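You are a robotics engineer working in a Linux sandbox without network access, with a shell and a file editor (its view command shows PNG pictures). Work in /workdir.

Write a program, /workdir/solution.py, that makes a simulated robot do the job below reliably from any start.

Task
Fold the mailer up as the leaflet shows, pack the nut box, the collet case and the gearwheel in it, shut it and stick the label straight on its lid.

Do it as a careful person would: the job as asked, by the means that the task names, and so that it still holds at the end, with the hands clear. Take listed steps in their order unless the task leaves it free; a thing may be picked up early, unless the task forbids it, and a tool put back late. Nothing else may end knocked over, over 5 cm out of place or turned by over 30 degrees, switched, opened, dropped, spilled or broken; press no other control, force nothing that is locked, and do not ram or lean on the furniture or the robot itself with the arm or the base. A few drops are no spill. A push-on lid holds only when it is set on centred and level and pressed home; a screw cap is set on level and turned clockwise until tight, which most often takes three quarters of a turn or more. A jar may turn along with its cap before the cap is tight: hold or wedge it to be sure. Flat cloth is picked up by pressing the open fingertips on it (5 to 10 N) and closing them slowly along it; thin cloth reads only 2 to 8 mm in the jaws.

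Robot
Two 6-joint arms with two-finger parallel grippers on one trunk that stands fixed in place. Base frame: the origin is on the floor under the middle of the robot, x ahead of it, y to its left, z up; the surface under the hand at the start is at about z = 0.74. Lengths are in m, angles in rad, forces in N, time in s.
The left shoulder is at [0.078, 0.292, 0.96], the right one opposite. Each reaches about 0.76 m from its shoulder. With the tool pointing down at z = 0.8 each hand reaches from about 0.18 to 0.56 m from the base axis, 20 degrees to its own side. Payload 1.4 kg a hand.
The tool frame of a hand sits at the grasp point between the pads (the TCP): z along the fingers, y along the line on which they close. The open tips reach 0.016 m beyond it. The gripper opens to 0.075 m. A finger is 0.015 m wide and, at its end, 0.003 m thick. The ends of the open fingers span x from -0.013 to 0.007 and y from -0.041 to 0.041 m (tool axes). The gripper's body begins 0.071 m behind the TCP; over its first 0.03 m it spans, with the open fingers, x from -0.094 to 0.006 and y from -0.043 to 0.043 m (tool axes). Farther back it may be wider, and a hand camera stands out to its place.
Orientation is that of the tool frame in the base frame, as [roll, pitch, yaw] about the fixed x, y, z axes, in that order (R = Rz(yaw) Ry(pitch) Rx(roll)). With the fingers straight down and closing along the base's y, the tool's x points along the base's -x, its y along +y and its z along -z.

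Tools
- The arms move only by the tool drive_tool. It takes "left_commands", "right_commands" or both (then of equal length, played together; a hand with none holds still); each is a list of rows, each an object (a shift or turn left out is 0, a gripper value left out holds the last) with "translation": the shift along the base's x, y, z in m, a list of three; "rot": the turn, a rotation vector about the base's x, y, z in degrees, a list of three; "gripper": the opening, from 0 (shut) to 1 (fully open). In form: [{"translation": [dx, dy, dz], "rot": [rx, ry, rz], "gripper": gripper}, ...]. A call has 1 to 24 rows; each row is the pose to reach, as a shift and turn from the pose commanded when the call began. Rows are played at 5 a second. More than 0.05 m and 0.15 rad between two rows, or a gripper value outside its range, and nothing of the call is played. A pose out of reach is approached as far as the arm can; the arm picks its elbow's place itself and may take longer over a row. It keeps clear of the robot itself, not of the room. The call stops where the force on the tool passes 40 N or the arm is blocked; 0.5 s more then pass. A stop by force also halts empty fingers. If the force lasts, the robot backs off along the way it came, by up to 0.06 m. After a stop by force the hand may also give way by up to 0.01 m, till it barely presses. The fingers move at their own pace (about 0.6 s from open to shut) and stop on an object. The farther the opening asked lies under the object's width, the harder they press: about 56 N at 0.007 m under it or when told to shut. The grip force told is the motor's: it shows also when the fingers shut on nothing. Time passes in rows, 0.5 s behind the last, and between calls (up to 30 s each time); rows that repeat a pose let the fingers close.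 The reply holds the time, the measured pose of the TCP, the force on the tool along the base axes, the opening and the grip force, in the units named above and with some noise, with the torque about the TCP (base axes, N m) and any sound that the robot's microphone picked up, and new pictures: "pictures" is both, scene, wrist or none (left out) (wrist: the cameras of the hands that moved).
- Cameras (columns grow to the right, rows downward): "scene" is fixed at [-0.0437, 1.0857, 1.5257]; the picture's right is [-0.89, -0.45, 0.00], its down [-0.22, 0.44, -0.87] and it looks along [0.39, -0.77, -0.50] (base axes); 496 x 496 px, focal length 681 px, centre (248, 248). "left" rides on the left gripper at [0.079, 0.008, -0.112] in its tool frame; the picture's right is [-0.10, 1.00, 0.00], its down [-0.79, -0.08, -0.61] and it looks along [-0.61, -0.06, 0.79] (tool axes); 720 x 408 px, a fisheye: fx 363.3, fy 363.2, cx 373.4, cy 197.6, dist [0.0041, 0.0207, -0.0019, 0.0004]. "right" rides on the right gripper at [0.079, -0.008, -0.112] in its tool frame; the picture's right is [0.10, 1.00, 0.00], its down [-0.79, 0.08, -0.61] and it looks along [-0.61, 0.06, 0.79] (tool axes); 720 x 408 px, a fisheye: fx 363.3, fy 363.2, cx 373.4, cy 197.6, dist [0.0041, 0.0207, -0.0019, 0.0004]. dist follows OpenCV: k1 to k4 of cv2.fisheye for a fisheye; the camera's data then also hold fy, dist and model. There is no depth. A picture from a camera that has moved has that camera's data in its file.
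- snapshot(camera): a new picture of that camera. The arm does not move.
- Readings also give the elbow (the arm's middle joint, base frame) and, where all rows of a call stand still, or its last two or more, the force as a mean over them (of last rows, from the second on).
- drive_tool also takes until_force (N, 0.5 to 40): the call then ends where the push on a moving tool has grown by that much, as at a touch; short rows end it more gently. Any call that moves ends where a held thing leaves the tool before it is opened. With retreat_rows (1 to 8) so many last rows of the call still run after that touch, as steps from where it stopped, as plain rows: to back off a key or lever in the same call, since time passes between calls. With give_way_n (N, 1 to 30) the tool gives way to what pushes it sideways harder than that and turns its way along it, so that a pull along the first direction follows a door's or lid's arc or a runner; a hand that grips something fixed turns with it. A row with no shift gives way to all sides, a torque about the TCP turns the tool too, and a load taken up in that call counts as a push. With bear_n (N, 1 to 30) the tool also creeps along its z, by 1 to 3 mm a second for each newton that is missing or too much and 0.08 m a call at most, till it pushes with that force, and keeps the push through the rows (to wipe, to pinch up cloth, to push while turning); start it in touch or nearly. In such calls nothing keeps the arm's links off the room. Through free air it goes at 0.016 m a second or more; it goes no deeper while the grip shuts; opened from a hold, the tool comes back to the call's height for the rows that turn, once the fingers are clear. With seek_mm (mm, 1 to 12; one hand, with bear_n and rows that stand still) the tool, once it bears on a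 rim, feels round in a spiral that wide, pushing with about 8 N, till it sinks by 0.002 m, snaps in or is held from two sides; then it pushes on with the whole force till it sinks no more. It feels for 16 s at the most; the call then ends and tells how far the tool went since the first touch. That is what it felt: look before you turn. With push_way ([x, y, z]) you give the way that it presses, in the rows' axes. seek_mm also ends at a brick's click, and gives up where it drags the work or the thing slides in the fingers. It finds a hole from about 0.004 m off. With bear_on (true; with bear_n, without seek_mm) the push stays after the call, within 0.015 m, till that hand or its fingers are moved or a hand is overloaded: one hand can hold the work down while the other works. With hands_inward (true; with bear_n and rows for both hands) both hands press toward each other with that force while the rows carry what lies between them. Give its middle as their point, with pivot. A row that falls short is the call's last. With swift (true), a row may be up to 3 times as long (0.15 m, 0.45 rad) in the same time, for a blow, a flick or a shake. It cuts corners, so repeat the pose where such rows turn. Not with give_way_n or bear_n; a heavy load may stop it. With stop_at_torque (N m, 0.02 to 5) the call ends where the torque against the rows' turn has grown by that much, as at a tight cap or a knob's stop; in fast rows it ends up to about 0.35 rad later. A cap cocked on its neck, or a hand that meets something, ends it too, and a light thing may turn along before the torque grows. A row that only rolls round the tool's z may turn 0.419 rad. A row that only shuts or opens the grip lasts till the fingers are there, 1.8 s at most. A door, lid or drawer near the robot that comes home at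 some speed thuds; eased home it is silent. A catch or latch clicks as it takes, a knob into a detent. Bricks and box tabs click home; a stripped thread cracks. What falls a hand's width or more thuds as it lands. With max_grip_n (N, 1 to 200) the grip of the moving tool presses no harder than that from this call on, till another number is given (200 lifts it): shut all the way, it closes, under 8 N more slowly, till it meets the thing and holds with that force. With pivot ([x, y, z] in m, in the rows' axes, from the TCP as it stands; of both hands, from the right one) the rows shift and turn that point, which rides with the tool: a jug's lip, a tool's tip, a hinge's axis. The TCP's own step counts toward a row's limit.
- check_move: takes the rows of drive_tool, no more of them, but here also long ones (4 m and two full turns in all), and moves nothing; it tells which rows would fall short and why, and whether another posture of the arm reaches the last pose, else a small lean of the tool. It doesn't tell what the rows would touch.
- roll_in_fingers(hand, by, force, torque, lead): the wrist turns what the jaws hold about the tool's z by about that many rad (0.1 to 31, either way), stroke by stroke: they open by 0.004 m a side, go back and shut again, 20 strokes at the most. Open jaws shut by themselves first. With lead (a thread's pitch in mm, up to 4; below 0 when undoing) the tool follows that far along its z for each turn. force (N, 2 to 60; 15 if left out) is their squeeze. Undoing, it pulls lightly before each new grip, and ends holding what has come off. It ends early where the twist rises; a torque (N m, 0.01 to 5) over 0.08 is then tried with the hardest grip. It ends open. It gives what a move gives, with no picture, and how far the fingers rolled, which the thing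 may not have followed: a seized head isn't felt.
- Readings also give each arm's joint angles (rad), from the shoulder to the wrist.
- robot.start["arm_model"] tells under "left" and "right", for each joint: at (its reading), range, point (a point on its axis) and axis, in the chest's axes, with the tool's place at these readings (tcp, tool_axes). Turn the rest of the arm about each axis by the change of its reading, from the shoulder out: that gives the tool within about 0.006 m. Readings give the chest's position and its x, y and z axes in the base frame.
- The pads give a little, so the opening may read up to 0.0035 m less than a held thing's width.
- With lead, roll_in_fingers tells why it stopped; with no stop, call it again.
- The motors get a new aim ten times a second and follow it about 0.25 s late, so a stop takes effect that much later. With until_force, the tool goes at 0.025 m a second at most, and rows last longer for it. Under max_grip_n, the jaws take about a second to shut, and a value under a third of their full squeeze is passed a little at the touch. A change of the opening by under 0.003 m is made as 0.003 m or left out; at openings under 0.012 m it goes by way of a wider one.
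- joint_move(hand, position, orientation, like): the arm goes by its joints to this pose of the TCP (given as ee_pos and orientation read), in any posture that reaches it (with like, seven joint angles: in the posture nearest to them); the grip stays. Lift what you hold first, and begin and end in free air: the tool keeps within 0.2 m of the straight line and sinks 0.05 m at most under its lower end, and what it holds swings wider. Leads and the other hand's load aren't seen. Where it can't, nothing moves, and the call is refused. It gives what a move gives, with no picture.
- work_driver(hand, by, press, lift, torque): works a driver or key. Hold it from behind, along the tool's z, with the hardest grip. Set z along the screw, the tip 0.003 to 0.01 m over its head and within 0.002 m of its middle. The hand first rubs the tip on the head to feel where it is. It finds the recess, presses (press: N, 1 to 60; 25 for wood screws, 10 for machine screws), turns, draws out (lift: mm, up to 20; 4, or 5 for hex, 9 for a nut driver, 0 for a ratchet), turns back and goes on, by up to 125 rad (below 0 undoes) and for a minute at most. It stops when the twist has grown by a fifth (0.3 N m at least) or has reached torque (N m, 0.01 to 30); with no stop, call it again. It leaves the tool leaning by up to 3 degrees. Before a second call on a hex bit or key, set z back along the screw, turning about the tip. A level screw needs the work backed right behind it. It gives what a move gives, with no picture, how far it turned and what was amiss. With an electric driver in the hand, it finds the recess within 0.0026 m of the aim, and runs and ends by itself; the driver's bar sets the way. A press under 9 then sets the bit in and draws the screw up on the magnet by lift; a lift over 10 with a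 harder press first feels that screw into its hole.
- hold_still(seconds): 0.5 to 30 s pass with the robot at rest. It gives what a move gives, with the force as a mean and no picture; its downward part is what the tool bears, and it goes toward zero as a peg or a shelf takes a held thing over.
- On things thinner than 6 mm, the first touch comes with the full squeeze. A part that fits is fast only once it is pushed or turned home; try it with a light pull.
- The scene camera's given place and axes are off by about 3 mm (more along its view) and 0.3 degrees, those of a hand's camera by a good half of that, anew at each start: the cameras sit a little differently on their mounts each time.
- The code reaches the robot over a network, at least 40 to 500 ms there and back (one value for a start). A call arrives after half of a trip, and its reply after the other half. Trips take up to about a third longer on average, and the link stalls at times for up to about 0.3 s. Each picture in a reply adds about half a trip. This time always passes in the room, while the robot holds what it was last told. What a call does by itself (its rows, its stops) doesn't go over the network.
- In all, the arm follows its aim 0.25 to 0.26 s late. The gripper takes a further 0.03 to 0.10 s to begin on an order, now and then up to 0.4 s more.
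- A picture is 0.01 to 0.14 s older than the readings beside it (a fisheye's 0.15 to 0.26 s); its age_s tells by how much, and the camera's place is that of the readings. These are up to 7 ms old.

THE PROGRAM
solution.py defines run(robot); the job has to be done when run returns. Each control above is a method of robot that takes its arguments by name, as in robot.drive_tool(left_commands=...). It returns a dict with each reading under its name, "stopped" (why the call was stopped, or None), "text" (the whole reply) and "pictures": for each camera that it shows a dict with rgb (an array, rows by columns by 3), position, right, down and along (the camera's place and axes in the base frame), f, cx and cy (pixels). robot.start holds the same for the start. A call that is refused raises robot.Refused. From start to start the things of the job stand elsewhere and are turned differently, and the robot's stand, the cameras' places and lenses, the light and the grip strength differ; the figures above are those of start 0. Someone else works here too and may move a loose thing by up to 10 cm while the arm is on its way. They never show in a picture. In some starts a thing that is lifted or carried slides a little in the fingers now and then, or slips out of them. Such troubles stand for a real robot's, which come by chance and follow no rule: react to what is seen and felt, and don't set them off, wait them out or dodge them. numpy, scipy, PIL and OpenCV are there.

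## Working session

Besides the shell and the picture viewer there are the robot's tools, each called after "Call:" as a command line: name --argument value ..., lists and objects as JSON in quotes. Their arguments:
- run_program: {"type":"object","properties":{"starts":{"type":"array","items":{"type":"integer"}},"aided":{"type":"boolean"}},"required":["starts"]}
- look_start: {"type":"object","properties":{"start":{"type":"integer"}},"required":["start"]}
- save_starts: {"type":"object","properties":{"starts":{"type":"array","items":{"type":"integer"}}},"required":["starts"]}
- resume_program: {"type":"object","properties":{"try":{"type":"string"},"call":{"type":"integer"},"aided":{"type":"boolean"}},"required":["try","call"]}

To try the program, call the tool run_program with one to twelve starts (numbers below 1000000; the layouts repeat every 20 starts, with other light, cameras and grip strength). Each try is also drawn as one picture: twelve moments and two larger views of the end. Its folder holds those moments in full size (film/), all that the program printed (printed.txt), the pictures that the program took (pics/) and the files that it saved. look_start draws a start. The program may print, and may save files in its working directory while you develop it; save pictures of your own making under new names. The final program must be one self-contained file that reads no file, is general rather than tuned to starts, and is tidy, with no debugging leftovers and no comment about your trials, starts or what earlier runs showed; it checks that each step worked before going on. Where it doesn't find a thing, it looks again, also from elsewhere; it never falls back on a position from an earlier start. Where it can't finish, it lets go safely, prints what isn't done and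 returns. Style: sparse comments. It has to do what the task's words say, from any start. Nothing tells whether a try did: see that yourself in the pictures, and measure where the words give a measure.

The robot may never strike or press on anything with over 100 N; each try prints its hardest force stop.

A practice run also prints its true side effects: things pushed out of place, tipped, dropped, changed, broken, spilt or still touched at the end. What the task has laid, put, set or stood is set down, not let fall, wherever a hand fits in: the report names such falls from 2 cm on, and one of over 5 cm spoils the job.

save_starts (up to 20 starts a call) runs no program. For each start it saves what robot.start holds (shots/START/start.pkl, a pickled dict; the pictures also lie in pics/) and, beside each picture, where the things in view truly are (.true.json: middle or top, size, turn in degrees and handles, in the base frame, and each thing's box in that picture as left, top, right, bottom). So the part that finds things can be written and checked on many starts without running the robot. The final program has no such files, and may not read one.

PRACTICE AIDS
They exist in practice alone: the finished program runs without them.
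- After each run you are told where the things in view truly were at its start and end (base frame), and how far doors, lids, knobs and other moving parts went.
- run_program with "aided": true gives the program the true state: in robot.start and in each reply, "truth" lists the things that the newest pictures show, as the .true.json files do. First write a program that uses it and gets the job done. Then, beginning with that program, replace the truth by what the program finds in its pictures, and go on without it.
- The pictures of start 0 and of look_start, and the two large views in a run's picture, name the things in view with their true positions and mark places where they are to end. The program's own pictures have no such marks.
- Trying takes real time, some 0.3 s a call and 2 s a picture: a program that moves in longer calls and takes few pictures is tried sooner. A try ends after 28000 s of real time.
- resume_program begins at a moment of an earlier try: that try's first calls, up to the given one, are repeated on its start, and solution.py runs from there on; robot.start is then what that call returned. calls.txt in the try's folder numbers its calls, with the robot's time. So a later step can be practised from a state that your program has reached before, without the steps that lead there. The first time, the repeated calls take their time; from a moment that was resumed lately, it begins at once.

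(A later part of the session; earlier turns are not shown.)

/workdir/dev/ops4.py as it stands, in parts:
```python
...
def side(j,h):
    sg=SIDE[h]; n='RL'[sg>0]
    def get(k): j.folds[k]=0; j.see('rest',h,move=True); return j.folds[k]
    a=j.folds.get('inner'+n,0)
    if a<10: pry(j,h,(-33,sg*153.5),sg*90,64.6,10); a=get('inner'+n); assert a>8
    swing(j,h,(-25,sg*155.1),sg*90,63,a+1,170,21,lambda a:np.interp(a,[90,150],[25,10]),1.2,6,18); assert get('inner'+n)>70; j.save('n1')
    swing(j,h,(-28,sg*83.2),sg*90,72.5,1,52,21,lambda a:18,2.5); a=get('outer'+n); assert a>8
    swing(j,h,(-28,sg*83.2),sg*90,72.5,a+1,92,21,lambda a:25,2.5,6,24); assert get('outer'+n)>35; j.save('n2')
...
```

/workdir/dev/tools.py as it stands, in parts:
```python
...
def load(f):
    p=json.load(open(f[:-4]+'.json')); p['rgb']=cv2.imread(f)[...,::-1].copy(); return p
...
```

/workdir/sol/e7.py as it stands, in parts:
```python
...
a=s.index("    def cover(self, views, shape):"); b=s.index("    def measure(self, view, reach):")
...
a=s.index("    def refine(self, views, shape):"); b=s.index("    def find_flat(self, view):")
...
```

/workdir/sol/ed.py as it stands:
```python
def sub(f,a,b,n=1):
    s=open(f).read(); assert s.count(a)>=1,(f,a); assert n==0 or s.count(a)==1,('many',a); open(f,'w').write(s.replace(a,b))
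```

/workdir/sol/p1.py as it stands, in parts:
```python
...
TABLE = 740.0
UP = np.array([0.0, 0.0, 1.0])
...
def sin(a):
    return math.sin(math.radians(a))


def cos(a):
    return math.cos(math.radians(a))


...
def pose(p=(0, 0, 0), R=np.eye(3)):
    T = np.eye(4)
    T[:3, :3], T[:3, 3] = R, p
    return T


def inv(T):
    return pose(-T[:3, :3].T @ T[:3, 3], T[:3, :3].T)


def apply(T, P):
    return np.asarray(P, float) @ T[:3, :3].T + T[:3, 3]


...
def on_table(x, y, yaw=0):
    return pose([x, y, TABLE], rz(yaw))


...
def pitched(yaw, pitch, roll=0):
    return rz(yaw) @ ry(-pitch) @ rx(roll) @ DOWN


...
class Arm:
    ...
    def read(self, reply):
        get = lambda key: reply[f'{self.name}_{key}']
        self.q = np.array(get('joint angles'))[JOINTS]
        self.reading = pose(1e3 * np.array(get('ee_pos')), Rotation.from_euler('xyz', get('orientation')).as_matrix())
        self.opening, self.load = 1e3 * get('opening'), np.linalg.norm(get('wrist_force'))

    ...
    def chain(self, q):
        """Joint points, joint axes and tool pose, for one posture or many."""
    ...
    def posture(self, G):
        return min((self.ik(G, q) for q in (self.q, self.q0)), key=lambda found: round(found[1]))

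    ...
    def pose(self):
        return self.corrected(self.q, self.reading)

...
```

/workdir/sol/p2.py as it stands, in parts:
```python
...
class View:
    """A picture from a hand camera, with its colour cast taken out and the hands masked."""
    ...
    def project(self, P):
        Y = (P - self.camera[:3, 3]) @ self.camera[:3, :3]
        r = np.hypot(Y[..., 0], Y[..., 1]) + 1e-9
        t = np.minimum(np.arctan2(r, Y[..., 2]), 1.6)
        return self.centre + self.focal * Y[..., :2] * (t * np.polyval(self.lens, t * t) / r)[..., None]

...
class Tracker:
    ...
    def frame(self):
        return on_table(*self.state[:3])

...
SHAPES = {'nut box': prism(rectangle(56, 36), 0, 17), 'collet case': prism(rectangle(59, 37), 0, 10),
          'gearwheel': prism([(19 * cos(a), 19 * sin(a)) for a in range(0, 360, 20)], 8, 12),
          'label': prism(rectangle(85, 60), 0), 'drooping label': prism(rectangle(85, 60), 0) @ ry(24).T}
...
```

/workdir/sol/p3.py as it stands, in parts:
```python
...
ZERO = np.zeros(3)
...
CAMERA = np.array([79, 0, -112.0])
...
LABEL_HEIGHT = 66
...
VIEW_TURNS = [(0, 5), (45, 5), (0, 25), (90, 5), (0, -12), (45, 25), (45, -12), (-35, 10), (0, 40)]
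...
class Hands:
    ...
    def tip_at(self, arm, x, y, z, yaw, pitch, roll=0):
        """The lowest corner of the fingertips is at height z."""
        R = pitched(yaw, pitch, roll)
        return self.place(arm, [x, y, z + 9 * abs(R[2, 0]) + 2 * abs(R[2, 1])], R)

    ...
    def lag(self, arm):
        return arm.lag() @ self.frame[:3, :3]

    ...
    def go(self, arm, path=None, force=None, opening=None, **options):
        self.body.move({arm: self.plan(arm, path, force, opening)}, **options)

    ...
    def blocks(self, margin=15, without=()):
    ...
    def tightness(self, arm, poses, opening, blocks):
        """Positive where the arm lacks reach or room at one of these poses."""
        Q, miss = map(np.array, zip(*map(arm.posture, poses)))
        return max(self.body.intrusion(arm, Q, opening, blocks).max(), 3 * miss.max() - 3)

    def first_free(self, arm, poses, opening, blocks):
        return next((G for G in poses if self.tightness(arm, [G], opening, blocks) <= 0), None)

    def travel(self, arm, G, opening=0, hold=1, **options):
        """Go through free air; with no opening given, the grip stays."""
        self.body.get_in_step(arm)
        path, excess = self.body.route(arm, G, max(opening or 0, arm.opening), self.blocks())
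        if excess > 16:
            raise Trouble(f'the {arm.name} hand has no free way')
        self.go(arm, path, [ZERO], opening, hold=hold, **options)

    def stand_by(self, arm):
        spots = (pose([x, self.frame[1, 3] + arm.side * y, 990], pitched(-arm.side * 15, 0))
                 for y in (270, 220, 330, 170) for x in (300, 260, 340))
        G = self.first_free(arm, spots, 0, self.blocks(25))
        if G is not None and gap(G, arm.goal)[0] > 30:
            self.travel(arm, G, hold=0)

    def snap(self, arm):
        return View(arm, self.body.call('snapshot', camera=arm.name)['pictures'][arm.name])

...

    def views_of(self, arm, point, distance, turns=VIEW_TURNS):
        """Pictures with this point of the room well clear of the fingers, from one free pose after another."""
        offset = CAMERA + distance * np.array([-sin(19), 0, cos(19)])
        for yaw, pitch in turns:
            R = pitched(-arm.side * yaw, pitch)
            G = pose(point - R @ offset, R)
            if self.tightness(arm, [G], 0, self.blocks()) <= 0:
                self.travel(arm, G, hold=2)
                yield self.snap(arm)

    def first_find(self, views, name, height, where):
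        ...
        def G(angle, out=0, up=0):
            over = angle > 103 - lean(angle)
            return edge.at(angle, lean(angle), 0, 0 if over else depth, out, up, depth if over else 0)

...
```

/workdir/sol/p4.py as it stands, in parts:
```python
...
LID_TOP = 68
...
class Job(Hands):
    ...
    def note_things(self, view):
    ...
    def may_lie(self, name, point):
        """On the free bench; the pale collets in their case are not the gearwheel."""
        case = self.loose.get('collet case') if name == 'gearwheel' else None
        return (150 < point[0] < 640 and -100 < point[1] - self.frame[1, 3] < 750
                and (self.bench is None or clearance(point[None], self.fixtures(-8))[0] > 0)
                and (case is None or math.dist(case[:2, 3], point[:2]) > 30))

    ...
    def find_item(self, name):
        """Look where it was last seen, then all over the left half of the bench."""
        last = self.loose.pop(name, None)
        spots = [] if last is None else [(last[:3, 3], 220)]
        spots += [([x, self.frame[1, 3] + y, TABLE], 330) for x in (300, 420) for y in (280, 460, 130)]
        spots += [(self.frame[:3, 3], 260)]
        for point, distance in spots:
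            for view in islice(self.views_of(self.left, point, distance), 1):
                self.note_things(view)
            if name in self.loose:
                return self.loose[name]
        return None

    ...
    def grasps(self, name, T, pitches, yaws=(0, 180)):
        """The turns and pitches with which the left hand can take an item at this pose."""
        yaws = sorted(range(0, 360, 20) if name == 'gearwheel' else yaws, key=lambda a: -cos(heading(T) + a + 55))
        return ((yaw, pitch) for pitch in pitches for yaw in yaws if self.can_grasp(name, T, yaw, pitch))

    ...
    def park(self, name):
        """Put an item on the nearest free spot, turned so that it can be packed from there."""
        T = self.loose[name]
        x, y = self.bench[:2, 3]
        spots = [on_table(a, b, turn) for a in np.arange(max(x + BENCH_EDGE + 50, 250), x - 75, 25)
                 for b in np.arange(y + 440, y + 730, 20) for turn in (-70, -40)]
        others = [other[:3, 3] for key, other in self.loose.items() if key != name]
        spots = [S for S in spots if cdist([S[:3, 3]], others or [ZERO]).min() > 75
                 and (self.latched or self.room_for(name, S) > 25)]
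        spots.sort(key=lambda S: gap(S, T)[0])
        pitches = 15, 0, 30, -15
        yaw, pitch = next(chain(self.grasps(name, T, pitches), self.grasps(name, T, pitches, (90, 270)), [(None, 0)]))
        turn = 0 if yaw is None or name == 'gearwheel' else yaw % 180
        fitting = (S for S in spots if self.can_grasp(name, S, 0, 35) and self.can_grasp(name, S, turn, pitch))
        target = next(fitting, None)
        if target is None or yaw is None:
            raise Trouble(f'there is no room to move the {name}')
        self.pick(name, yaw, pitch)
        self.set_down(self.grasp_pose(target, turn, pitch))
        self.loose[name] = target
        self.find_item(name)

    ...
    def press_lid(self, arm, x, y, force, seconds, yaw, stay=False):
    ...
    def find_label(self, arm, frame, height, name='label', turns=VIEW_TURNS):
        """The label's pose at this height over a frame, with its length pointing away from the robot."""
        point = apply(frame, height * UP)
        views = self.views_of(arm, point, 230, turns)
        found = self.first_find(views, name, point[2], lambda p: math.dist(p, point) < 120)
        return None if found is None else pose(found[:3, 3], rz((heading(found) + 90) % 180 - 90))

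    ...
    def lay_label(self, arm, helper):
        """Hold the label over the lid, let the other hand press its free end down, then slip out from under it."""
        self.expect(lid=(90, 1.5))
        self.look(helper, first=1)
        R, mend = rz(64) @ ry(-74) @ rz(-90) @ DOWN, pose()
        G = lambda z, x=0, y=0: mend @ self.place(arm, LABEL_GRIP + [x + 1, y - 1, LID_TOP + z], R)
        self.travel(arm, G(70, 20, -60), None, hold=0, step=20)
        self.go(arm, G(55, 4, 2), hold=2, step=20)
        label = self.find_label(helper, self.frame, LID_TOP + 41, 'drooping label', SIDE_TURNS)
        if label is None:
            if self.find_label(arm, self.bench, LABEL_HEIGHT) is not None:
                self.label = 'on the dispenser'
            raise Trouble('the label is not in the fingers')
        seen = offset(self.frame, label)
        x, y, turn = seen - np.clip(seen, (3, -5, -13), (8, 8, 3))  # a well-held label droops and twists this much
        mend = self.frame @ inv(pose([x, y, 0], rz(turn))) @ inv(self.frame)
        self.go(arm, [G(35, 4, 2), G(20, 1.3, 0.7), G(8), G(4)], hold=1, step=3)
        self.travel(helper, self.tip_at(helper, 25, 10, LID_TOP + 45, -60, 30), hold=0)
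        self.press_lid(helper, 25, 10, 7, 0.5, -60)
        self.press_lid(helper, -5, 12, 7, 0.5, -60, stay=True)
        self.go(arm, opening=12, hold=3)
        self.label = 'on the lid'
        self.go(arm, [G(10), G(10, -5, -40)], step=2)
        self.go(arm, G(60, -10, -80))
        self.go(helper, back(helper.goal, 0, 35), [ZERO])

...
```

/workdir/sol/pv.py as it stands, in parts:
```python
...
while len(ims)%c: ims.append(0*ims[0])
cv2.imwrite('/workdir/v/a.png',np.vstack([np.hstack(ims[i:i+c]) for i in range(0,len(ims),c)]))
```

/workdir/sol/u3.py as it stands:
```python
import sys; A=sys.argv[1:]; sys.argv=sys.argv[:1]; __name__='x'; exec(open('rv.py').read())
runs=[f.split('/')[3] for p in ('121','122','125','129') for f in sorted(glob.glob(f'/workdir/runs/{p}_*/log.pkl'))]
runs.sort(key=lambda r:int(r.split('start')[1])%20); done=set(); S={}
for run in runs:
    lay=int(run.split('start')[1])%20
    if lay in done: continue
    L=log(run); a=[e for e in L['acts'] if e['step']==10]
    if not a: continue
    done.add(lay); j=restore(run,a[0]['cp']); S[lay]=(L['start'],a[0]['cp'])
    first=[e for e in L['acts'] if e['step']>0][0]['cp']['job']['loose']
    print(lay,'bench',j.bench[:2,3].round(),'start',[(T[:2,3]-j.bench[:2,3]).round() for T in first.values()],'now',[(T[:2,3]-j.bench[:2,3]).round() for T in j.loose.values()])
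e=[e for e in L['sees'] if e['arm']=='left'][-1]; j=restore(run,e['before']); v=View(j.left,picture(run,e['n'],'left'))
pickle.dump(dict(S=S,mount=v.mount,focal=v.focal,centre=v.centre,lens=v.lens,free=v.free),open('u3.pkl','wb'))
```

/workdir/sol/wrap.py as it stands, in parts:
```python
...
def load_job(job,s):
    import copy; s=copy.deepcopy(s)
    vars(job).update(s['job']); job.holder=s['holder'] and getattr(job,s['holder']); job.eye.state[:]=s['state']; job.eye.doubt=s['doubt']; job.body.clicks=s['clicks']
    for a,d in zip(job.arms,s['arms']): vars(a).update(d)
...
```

View /workdir/runs/141_start177/film.png

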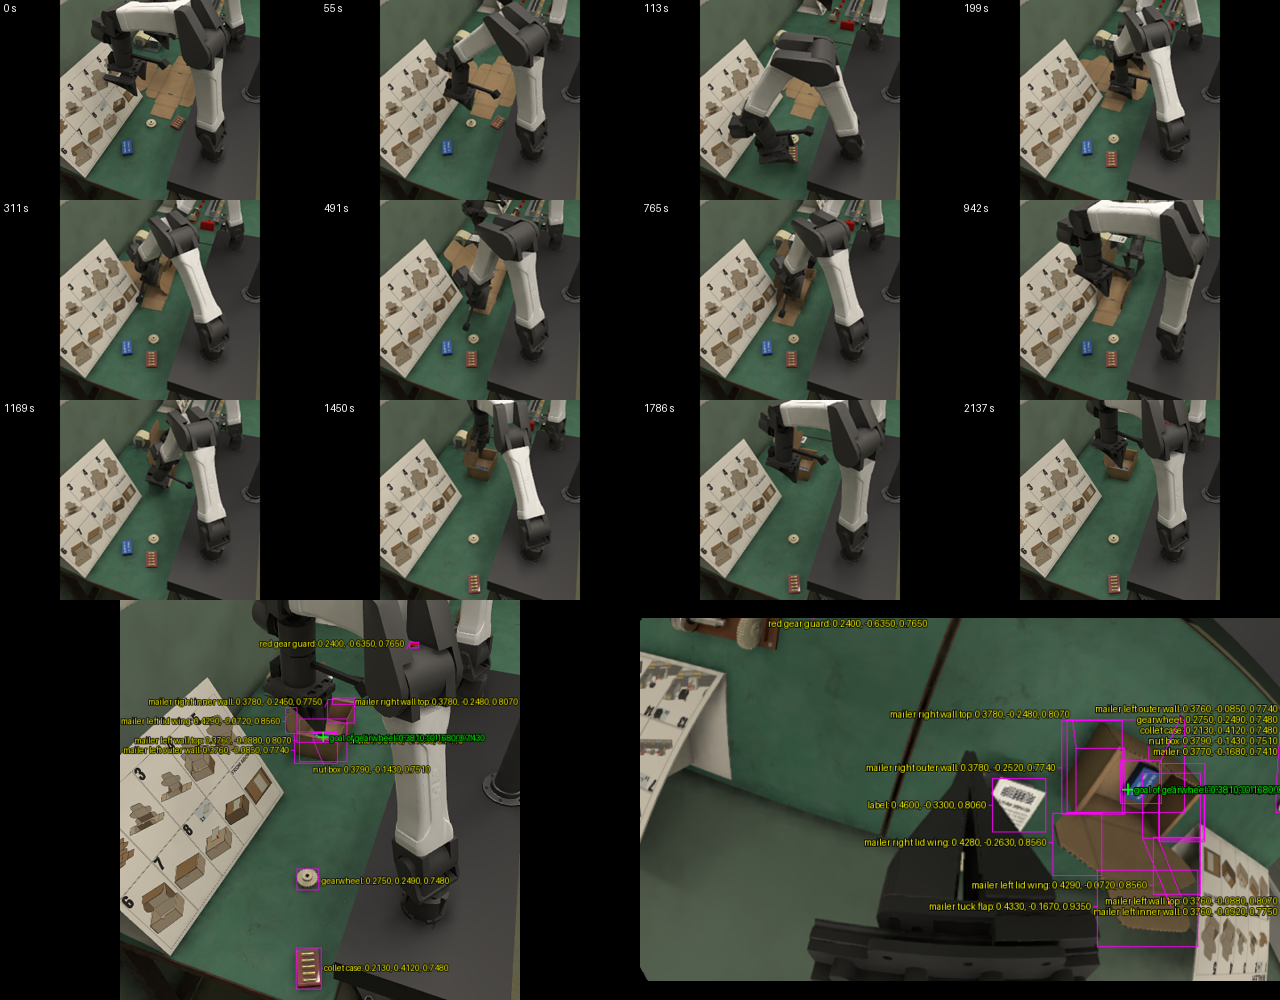

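```bash
cd /workdir/sol; export OMP_NUM_THREADS=1 OPENBLAS_NUM_THREADS=1; sed -i "s/^e=\[e for e in L\['sees'\].*/run='142_start155'; L=log(run); e=[e for e in L['sees'] if e['arm']=='left'][-1]; j=restore(run,e['before']); v=View(j.left,picture(run,e['n'],'left'))/" u3.py; python3 u3.py >/dev/null
cat > u4.py <<'E'
import sys; A=sys.argv[1:]; sys.argv=sys.argv[:1]; __name__='x'; exec(open('rv.py').read())
U=pickle.load(open('u3.pkl','rb')); free=cv2.erode(U['free'],np.ones((9,9)))
def job(lay):
    start,cp=U['S'][lay]
    class R: pass
    R.start=start; j=Job(R); load_job(j,cp); return j
def visible(G,P):
    v=View.__new__(View); v.camera=G@U['mount']; v.focal,v.centre,v.lens=U['focal'],U['centre'],U['lens']; ok=np.linalg.norm(P-v.camera[:3,3],axis=1)<520
    for d in ((25,25),(25,-25),(-25,25),(-25,-25),(0,0)):
        uv=v.project(P+[*d,0]); inside=(uv>2).all(1)&(uv<(718,406)).all(1); c=np.clip(uv,0,(719,407)).astype(int); ok&=inside&(free[c[:,1],c[:,0]]>0)
    return ok
if __name__=='x' and A:
  ims=[]
  for lay in map(int,A):
    j=job(lay); poses=[]
    j.travel=lambda arm,G,**k: poses.append(G); j.snap=lambda arm:None; j.note_things=lambda v:None; j.left.lag=lambda: ZERO
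    j.stand_by(j.right); poses.clear(); j.loose.pop('gearwheel')
    xs,ys=np.arange(-300,20,10),np.arange(200,830,10); P=np.array([(j.bench[0,3]+x,j.bench[1,3]+y,TABLE) for x in xs for y in ys])
    row=[]
    for j.failures in (0,1,2):
        j.attempt=j.failures; poses.clear(); j.find_item('gearwheel'); n=sum(visible(G,P)*1 for G in poses)
        may=np.array([j.may_lie('nut box',p) for p in P])&(np.abs(apply(inv(j.frame),P)[:,:2])>(70,100)).any(1)&(P[:,0]>180)
        im=np.zeros((len(P),3),np.uint8); im[:]=(0,0,255); im[n==1]=(0,200,200); im[n>1]=(0,160,0); im[~may]=60
        row.append(cv2.resize(im.reshape(len(xs),len(ys),3)[::-1,::-1],None,fx=4,fy=4,interpolation=0)); print(lay,len(poses),'unseen %.0f%%'%(100*(n[may]==0).mean()),end=' | ')
    print(); im=np.hstack(row); cv2.putText(im,str(lay),(4,16),0,0.55,(255,255,255),1); ims.append(im)
  cv2.imwrite('/workdir/v/a.png',np.vstack(ims))
E
python3 u4.py 0 2 5 10 13 17
```

```text
0 7 unseen 0% | 0 7 unseen 0% | 0 7 unseen 0% | 
2 6 unseen 22% | 2 6 unseen 22% | 2 6 unseen 22% | 
5 6 unseen 22% | 5 6 unseen 22% | 5 6 unseen 22% | 
10 7 unseen 23% | 10 7 unseen 23% | 10 7 unseen 23% | 
13 7 unseen 0% | 13 7 unseen 0% | 13 7 unseen 0% | 
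17 6 unseen 23% | 17 6 unseen 23% | 17 6 unseen 23% | 
```

```bash
cd /workdir/sol; export OMP_NUM_THREADS=1 OPENBLAS_NUM_THREADS=1; cat > u5.py <<'E'
from ed import sub
sub('p4.py','''        """Look where it was last seen, then all over the left half of the bench."""
        last = self.loose.pop(name, None)
        spots = [] if last is None else [(last[:3, 3], 220)]
        spots += [([x, self.frame[1, 3] + y, TABLE], 330) for x in (300, 420) for y in (280, 460, 130)]
        spots += [(self.frame[:3, 3], 260)]
        for point, distance in spots:
            for view in islice(self.views_of(self.left, point, distance), 1):
                self.note_things(view)
''','''        """Look where it was last seen, then all over the left half of the bench, each time from another side."""
        last, first = self.loose.pop(name, None), self.failures % 4
        spots = [] if last is None else [(last[:3, 3], 220)]
        spots += [([x, self.frame[1, 3] + y, TABLE], 330) for x in (300, 200, 420) for y in (280, 480, 130)]
        spots += [(self.frame[:3, 3], 260)]
        for point, distance in spots:
            for view in islice(self.views_of(self.left, point, distance, VIEW_TURNS[first:] + VIEW_TURNS[:first]), 1):
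                self.note_things(view)
''')
E
python3 u5.py; python3 u4.py 0 2 5 10 13 17
```

```text
0 10 unseen 0% | 0 10 unseen 0% | 0 10 unseen 0% | 
2 9 unseen 2% | 2 9 unseen 21% | 2 9 unseen 5% | 
5 9 unseen 0% | 5 9 unseen 10% | 5 9 unseen 0% | 
10 10 unseen 2% | 10 10 unseen 5% | 10 10 unseen 0% | 
13 10 unseen 0% | 13 10 unseen 5% | 13 10 unseen 0% | 
17 9 unseen 2% | 17 9 unseen 21% | 17 9 unseen 5% | 
```

View /workdir/v/a.png

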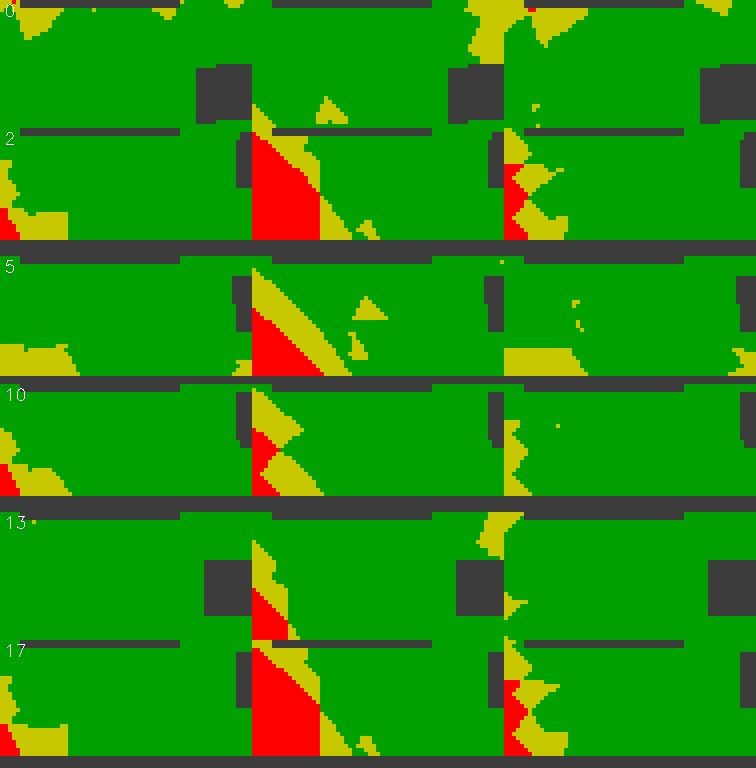

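```bash
cd /workdir/sol; export OMP_NUM_THREADS=1 OPENBLAS_NUM_THREADS=1; sed -i 's/for x in (300, 200, 420) for y in (280, 480, 130)\]/for x in (300, 200, 420) for y in (280, 470, 130, 620)]/' p4.py; python3 u4.py 2 5 17; cat > u6.py <<'E'
import sys; B=sys.argv[1:]; sys.argv=sys.argv[:1]; exec(open('u4.py').read())
lay=int(B[0]); j=job(lay); j.loose={}; name='collet case'
G=j.first_free(j.right,[pose([300,j.frame[1,3]-270,990],pitched(15,0))],0,j.blocks(25))
print('layout',lay,j.bench[:2,3].round())
for x in range(-20,-301,-35):
    row=[]
    for y in range(800,300,-50):
        s=''
        for h in (0,45,90,135):
            T=on_table(j.bench[0,3]+x,j.bench[1,3]+y,h); j.loose={name:T}; P=(15,0,30,-15)
            s+='P' if next(j.grasps(name,T,[35]),None) else 'p' if next(chain(j.grasps(name,T,P),j.grasps(name,T,P,(90,270))),None) else '.'
        row.append(s)
    print('%4d %4d'%(x,j.bench[0,3]+x),' '.join(row))
E
nproc; for l in 17 5 0; do python3 u6.py $l > /tmp/u6_$l.txt & done; wait; cat /tmp/u6_17.txt /tmp/u6_5.txt /tmp/u6_0.txt
```

```text
2 12 unseen 1% | 2 12 unseen 1% | 2 12 unseen 1% | 
5 12 unseen 0% | 5 12 unseen 1% | 5 12 unseen 0% | 
17 12 unseen 0% | 17 12 unseen 1% | 17 12 unseen 0% | 
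1
layout 17 [ 451. -332.]
 -20  431 ...P .... .... .... .... .... .... .... .... ....
 -55  396 PppP P.p. P.p. P.p. P.p. P.p. P.p. P.p. P.p. PPpp
 -90  361 PPPP PPPP PPPP PPPP PPPP PPPP PPPP PPPP PPPP PPPP
-125  326 pPPP pPPP pPPP pPPP pPPP pPPP pPPP pPPP pPPP pPPP
-160  291 ppPP ppPP ppPp ppPp ppPp ppPp ppPp pPPp pPPp pPPp
-195  256 ppPP ppPP ppPp ppPp ppPp ppPp ppPp pPPp pPPp pPPp
-230  221 pppp pppp pppp pppp pppp pppp pppp pppp pppp pppp
-265  186 pppp p.p. .... .... .... .... p.p. p.p. p.p. p.p.
-300  151 .... .... .... .... .... .... .... .... .... ....
layout 5 [ 461. -180.]
 -20  441 ...P .... .... .... .... .... .... .... .... ....
 -55  406 PppP P.p. P.p. P.p. P.p. P.p. P.p. P.p. P.p. P.p.
 -90  371 PPPP PPPP PPPP PPPP PPPP PPPP PPPP PPPP PPPP PPPP
-125  336 PPPP PPPP PPPP pPPP pPPP pPPP pPPP pPPP pPPP pPPP
-160  301 PPPP PPPP PPPP pPPP pPPP pPPP pPPP pPPP pPPP pPPP
-195  266 PPPP PpPP PpPP ppPP ppPP ppPp ppPp ppPp ppPp ppPp
-230  231 PPPP PpPP PpPP ppPp ppPp ppPp ppPp ppPp ppPp ppPp
-265  196 PPpP PppP pppp pppp p.p. .... .... .... p.p. p.p.
-300  161 PPpP PppP pppp .p.p .... .... .... .... .... ....
layout 0 [ 608. -275.]
 -20  588 .... .... .... .... .... .... .... .... .... ....
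 -55  553 PppP P.p. P.p. P.p. P.p. P.p. P.p. P.p. P.p. ....
 -90  518 PPPP PPPP PPPP PPPP PPPP PPPP PPPP PpPP ppPP ppPp
-125  483 PPPP PPPP PPPP PPPP PPPP PPPP PPPP PpPP p.p. ....
-160  448 PPPP PPPP PPPP PPPP PPPP PPPP PPPP PpPP .p.p ....
-195  413 PPPP PPPP PPPP PPPP PPPP PPPP PPPP PPPP ...P ....
-230  378 PPPP PPPP PPPP PPPP PPPP PPPP PPPP PPPP PPpP ....
-265  343 PPPP PPPP PPPP PPPP PPPP PPPP PPPP PPPP PPPP ..P.
-300  308 PPPP pPPP pPPP pPPP pPPP pPPP pPPP pPPP pPPP .pPP
```

```bash
cd /workdir/sol; export OMP_NUM_THREADS=1 OPENBLAS_NUM_THREADS=1; cat > u7.py <<'E'
import sys; B=sys.argv[1:]; sys.argv=sys.argv[:1]; exec(open('u4.py').read())
j=job(17); name='collet case'
for x in (215,205,195,186):
    row=[]
    for y in range(450,0,-70):
        s=''
        for h in (0,45,90,135):
            T=on_table(x,y,h); j.loose={name:T}; f=lambda P: next(chain(j.grasps(name,T,P),j.grasps(name,T,P,(90,270))),None)
            s+='p' if f((15,0,30,-15)) else 'a' if f((45,)) else 'b' if f((-30,)) else 'c' if f((-45,)) else '.'
        row.append(s)
    print(x,' '.join(row))
E
time python3 u7.py
```

```text
215 pppp pppp pppp pppp pppp pppp pppp
205 pppp pppp pppp pppp pppp pppp pppp
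195 p.p. b.b. b.b. b.b. p.p. p.p. p.p.
186 p.p. b.b. b.b. b.b. p.p. p.p. p.p.
real	0m12.021s
user	0m11.215s
sys	0m0.046s
```

```bash
cd /workdir/sol; export OMP_NUM_THREADS=1 OPENBLAS_NUM_THREADS=1; cat > u8.py <<'E'
from ed import sub
sub('p4.py',"pitches = 15, 0, 30, -15\n","pitches = 15, 0, 30, -15, -30\n")
sub('p3.py','''    def views_of(self, arm, point, distance, turns=VIEW_TURNS):
        """Pictures with this point of the room well clear of the fingers, from one free pose after another."""
        offset = CAMERA + distance * np.array([-sin(19), 0, cos(19)])
        for yaw, pitch in turns:
            R = pitched(-arm.side * yaw, pitch)
            G = pose(point - R @ offset, R)
            if self.tightness(arm, [G], 0, self.blocks()) <= 0:
                self.travel(arm, G, hold=2)
                yield self.snap(arm)
''','''    def views_of(self, arm, point, distance, turns=VIEW_TURNS, elbow=0):
        """Pictures with this point of the room well clear of the fingers, from one free pose after another.

        Poses that bend the elbow less than asked come last.
        """
        offset = CAMERA + distance * np.array([-sin(19), 0, cos(19)])
        poses = [pose(point - R @ offset, R) for R in (pitched(-arm.side * yaw, pitch) for yaw, pitch in turns)]
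        for G in sorted(poses, key=lambda G: elbow and arm.posture(G)[0][2] < elbow):
            if self.tightness(arm, [G], 0, self.blocks()) <= 0:
                self.travel(arm, G, hold=2)
                if np.linalg.norm(arm.lag()) < 20:
                    yield self.snap(arm)
''')
sub('p4.py',"views = self.views_of(arm, point, 230, turns)","views = self.views_of(arm, point, 230, turns, elbow=0.7)")
sub('p4.py','''        self.travel(helper, self.tip_at(helper, 25, 10, LID_TOP + 45, -60, 30), hold=0)
        self.press_lid(helper, 25, 10, 7, 0.5, -60)
        self.press_lid(helper, -5, 12, 7, 0.5, -60, stay=True)
        self.go(arm, opening=12, hold=3)
        self.label = 'on the lid'
''','''        self.label = 'on the lid'  # its end clings from here on, so the hand may not rise with it
        for _ in range(3):
            with suppress(Trouble):
                self.travel(helper, self.tip_at(helper, 25, 10, LID_TOP + 45, -60, 30), hold=0)
                self.press_lid(helper, 25, 10, 7, 0.5, -60)
                self.press_lid(helper, -5, 12, 7, 0.5, -60, stay=True)
                break
        self.go(arm, opening=12, hold=3)
''')
E
python3 u8.py; python3 lint.py; cat > u9.py <<'E'
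import sys; sys.argv=sys.argv[:1]; exec(open('u4.py').read())
for lay in range(20):
    j=job(lay); j.folds=dict(j.folds,lid=90,flap=90,**{'left wing':90,'right wing':90}); out=''
    for arm,fr,h in ((j.left,j.frame,LID_TOP),(j.right,j.bench,LABEL_HEIGHT)):
        arm.other.q=arm.other.posture(pose([300,j.frame[1,3]+arm.other.side*270,990],pitched(-arm.other.side*15,0)))[0]
        point=apply(fr,h*UP); o=[]
        for yaw,pitch in VIEW_TURNS:
            R=pitched(-arm.side*yaw,pitch); G=pose(point-R@(CAMERA+230*np.array([-sin(19),0,cos(19)])),R)
            o.append('%.2f'%arm.posture(G)[0][2] if j.tightness(arm,[G],0,j.blocks())<=0 else ' -- ')
        out+=' '.join(o)+'  |  '
    print('%2d'%lay,out)
print(VIEW_TURNS)
E
python3 u9.py
```

```text
attrs never read set()
long []
 0 0.67 0.59 1.43 0.66  --  1.65  --  0.86 1.76  |   --   --  1.16  --   --  0.86  --   --  1.78  |  
 1  --   --   --   --   --  0.89  --   --  0.78  |  0.99 1.05 1.81 1.16  --  1.58  --  1.23 2.26  |  
 2  --   --   --   --   --   --   --   --   --   |  1.37 1.41 2.01 1.49  --  1.75 0.99 1.54 2.41  |  
 3  --   --  1.07  --   --  1.41  --   --  1.44  |  0.81 0.86 1.73 0.99  --  1.56  --  1.09 2.19  |  
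 4  --   --   --   --   --  0.91  --   --  0.84  |  1.01 1.06 1.81 1.16  --  1.59  --  1.24 2.26  |  
 5 0.92 0.85 1.51 0.90  --  1.74  --  1.04 1.80  |  1.19 1.20 1.89 1.28  --  1.84  --  1.36 2.30  |  
 6 0.64 0.57 1.40 0.63  --  1.63  --  0.82 1.73  |   --   --  1.22  --   --  0.93  --   --  1.82  |  
 7  --   --  1.19  --   --  1.50  --   --  1.52  |  1.32 1.34 1.98 1.41  --  1.89  --  1.49 2.40  |  
 8  --   --  0.70  --   --  1.20  --   --  1.19  |  0.67 0.75 1.68 0.91  --  1.45  --  1.01 2.15  |  
 9  --   --  1.20  --   --  1.48  --   --  1.55  |   --   --  1.53  --   --  1.31  --  0.69 2.04  |  
10  --   --  1.11  --   --  1.44  --   --  1.46  |  1.40 1.42 2.03 1.48  --  1.94  --  1.55 2.44  |  
11  --   --  0.98  --   --  1.35  --   --  1.37  |   --   --  1.48  --   --  1.21  --  0.56 2.00  |  
12 0.92 0.87 1.55 0.92  --  1.75  --  1.06 1.86  |  0.75 0.77 1.67 0.90  --  1.61  --  1.03 2.13  |  
13  --   --   --   --   --  0.91  --   --  0.85  |   --   --  1.45  --   --  1.09  --  0.49 1.97  |  
14 0.64 0.57 1.40 0.63  --  1.62  --  0.81 1.74  |   --   --  1.26  --   --  0.98  --   --  1.84  |  
15  --   --   --   --   --  0.87  --   --  0.78  |  1.07 1.12 1.85 1.22  --  1.63  --  1.29 2.29  |  
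16 0.71 0.62 1.44 0.70  --  1.66  --  0.89 1.77  |   --   --  1.17  --   --  0.87  --   --  1.78  |  
17  --   --   --   --   --  0.73  --   --  0.48  |  1.37 1.41 2.02 1.49  --  1.82  --  1.54 2.43  |  
18  --   --  0.40  --   --  1.03  --   --  0.98  |  0.75 0.82 1.70 0.96  --  1.46  --  1.06 2.17  |  
19  --   --  0.84  --   --  1.27  --   --  1.28  |   --   --  1.53  --   --  1.25  --  0.70 2.03  |  
[(0, 5), (45, 5), (0, 25), (90, 5), (0, -12), (45, 25), (45, -12), (-35, 10), (0, 40)]
```

```bash
cd /workdir/sol; export OMP_NUM_THREADS=1 OPENBLAS_NUM_THREADS=1; tail -n2 /workdir/runs/140_start142/printed.txt /workdir/runs/141_start162/printed.txt /workdir/runs/136_start122/printed.txt /workdir/runs/135_start102/printed.txt; grep -n -i -E 'stop|limit|block' /workdir/runs/140_start142/calls.txt /workdir/runs/141_start162/calls.txt /workdir/runs/140_start148/calls.txt /workdir/runs/141_start156/calls.txt| cut -c1-260 | head; wc -l /workdir/runs/14[01]_*/calls.txt | tr '\n' ' '; cat > u10.py <<'E'
import sys; sys.argv=sys.argv[:1]; exec(open('u4.py').read())
T=VIEW_TURNS+[(60,35),(75,32),(45,40)]
for lay in (2,13,17,1,15):
    j=job(lay); j.folds=dict(j.folds,lid=90,flap=90,**{'left wing':90,'right wing':90}); arm=j.left
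    arm.other.q=arm.other.posture(pose([300,j.frame[1,3]+arm.other.side*270,990],pitched(-arm.other.side*15,0)))[0]
    point=apply(j.frame,LID_TOP*UP); o=[]
    for yaw,pitch in T:
        R=pitched(-arm.side*yaw,pitch); G=pose(point-R@(CAMERA+230*np.array([-sin(19),0,cos(19)])),R)
        o.append('%.2f/%.0f'%(arm.posture(G)[0][2],j.tightness(arm,[G],0,j.blocks())))
    print(lay,j.frame[:2,3].round(),' '.join(o))
E
python3 u10.py
```

```text
==> /workdir/runs/140_start142/printed.txt <==
The mailer is folded, packed, shut and labelled.

==> /workdir/runs/141_start162/printed.txt <==
The mailer is folded, packed, shut and labelled.

==> /workdir/runs/136_start122/printed.txt <==
The mailer is folded, packed, shut and labelled.

==> /workdir/runs/135_start102/printed.txt <==
The mailer is folded, packed, shut and labelled.
   689 /workdir/runs/140_start140/calls.txt    776 /workdir/runs/140_start141/calls.txt    881 /workdir/runs/140_start142/calls.txt    702 /workdir/runs/140_start143/calls.txt    726 /workdir/runs/140_start144/calls.txt    732 /workdir/runs/140_start145/calls.txt    711 /workdir/runs/140_start146/calls.txt    748 /workdir/runs/140_start147/calls.txt    775 /workdir/runs/140_start148/calls.txt    703 /workdir/runs/140_start149/calls.txt    829 /workdir/runs/140_start150/calls.txt    697 /workdir/runs/140_start151/calls.txt    738 /workdir/runs/141_start152/calls.txt    705 /workdir/runs/141_start153/calls.txt    736 /workdir/runs/141_start154/calls.txt    766 /workdir/runs/141_start155/calls.txt    733 /workdir/runs/141_start156/calls.txt    801 /workdir/runs/141_start157/calls.txt    715 /workdir/runs/141_start158/calls.txt    741 /workdir/runs/141_start159/calls.txt    906 /workdir/runs/141_start162/calls.txt    795 /workdir/runs/141_start177/calls.txt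  16605 total 2 [ 372. -252.] 0.40/45 0.40/48 0.40/25 0.40/48 0.40/64 0.40/8 0.40/82 0.40/43 0.40/13 0.97/-3 0.65/-3 1.18/-3
13 [ 383. -173.] 0.40/26 0.40/29 0.40/4 0.40/28 0.40/46 0.91/-3 0.40/63 0.40/23 0.85/-3 1.45/-3 1.25/-3 1.62/-3
17 [ 367. -199.] 0.40/30 0.40/33 0.40/9 0.40/32 0.40/49 0.73/-3 0.40/66 0.40/27 0.48/-3 1.37/-3 1.17/-3 1.53/-3
1 [ 375. -180.] 0.40/27 0.40/29 0.40/5 0.40/28 0.40/46 0.89/-3 0.40/63 0.40/23 0.78/-3 1.44/-3 1.24/-3 1.60/-3
15 [ 378. -180.] 0.40/27 0.40/30 0.40/5 0.40/29 0.40/47 0.87/-3 0.40/64 0.40/24 0.78/-3 1.43/-3 1.23/-3 1.60/-3
```

```bash
cd /workdir/sol; export OMP_NUM_THREADS=1 OPENBLAS_NUM_THREADS=1; sed -i 's/(-35, 10), (0, 40)\]$/(-35, 10), (0, 40), (60, 35)]/' p3.py; grep -n '^VIEW_TURNS' p3.py; python3 lint.py; ./mk TMAX=3600 FIX=0 SCENE=0
```

```text
22:VIEW_TURNS = [(0, 5), (45, 5), (0, 25), (90, 5), (0, -12), (45, 25), (45, -12), (-35, 10), (0, 40), (60, 35)]
attrs never read set()
long []
```

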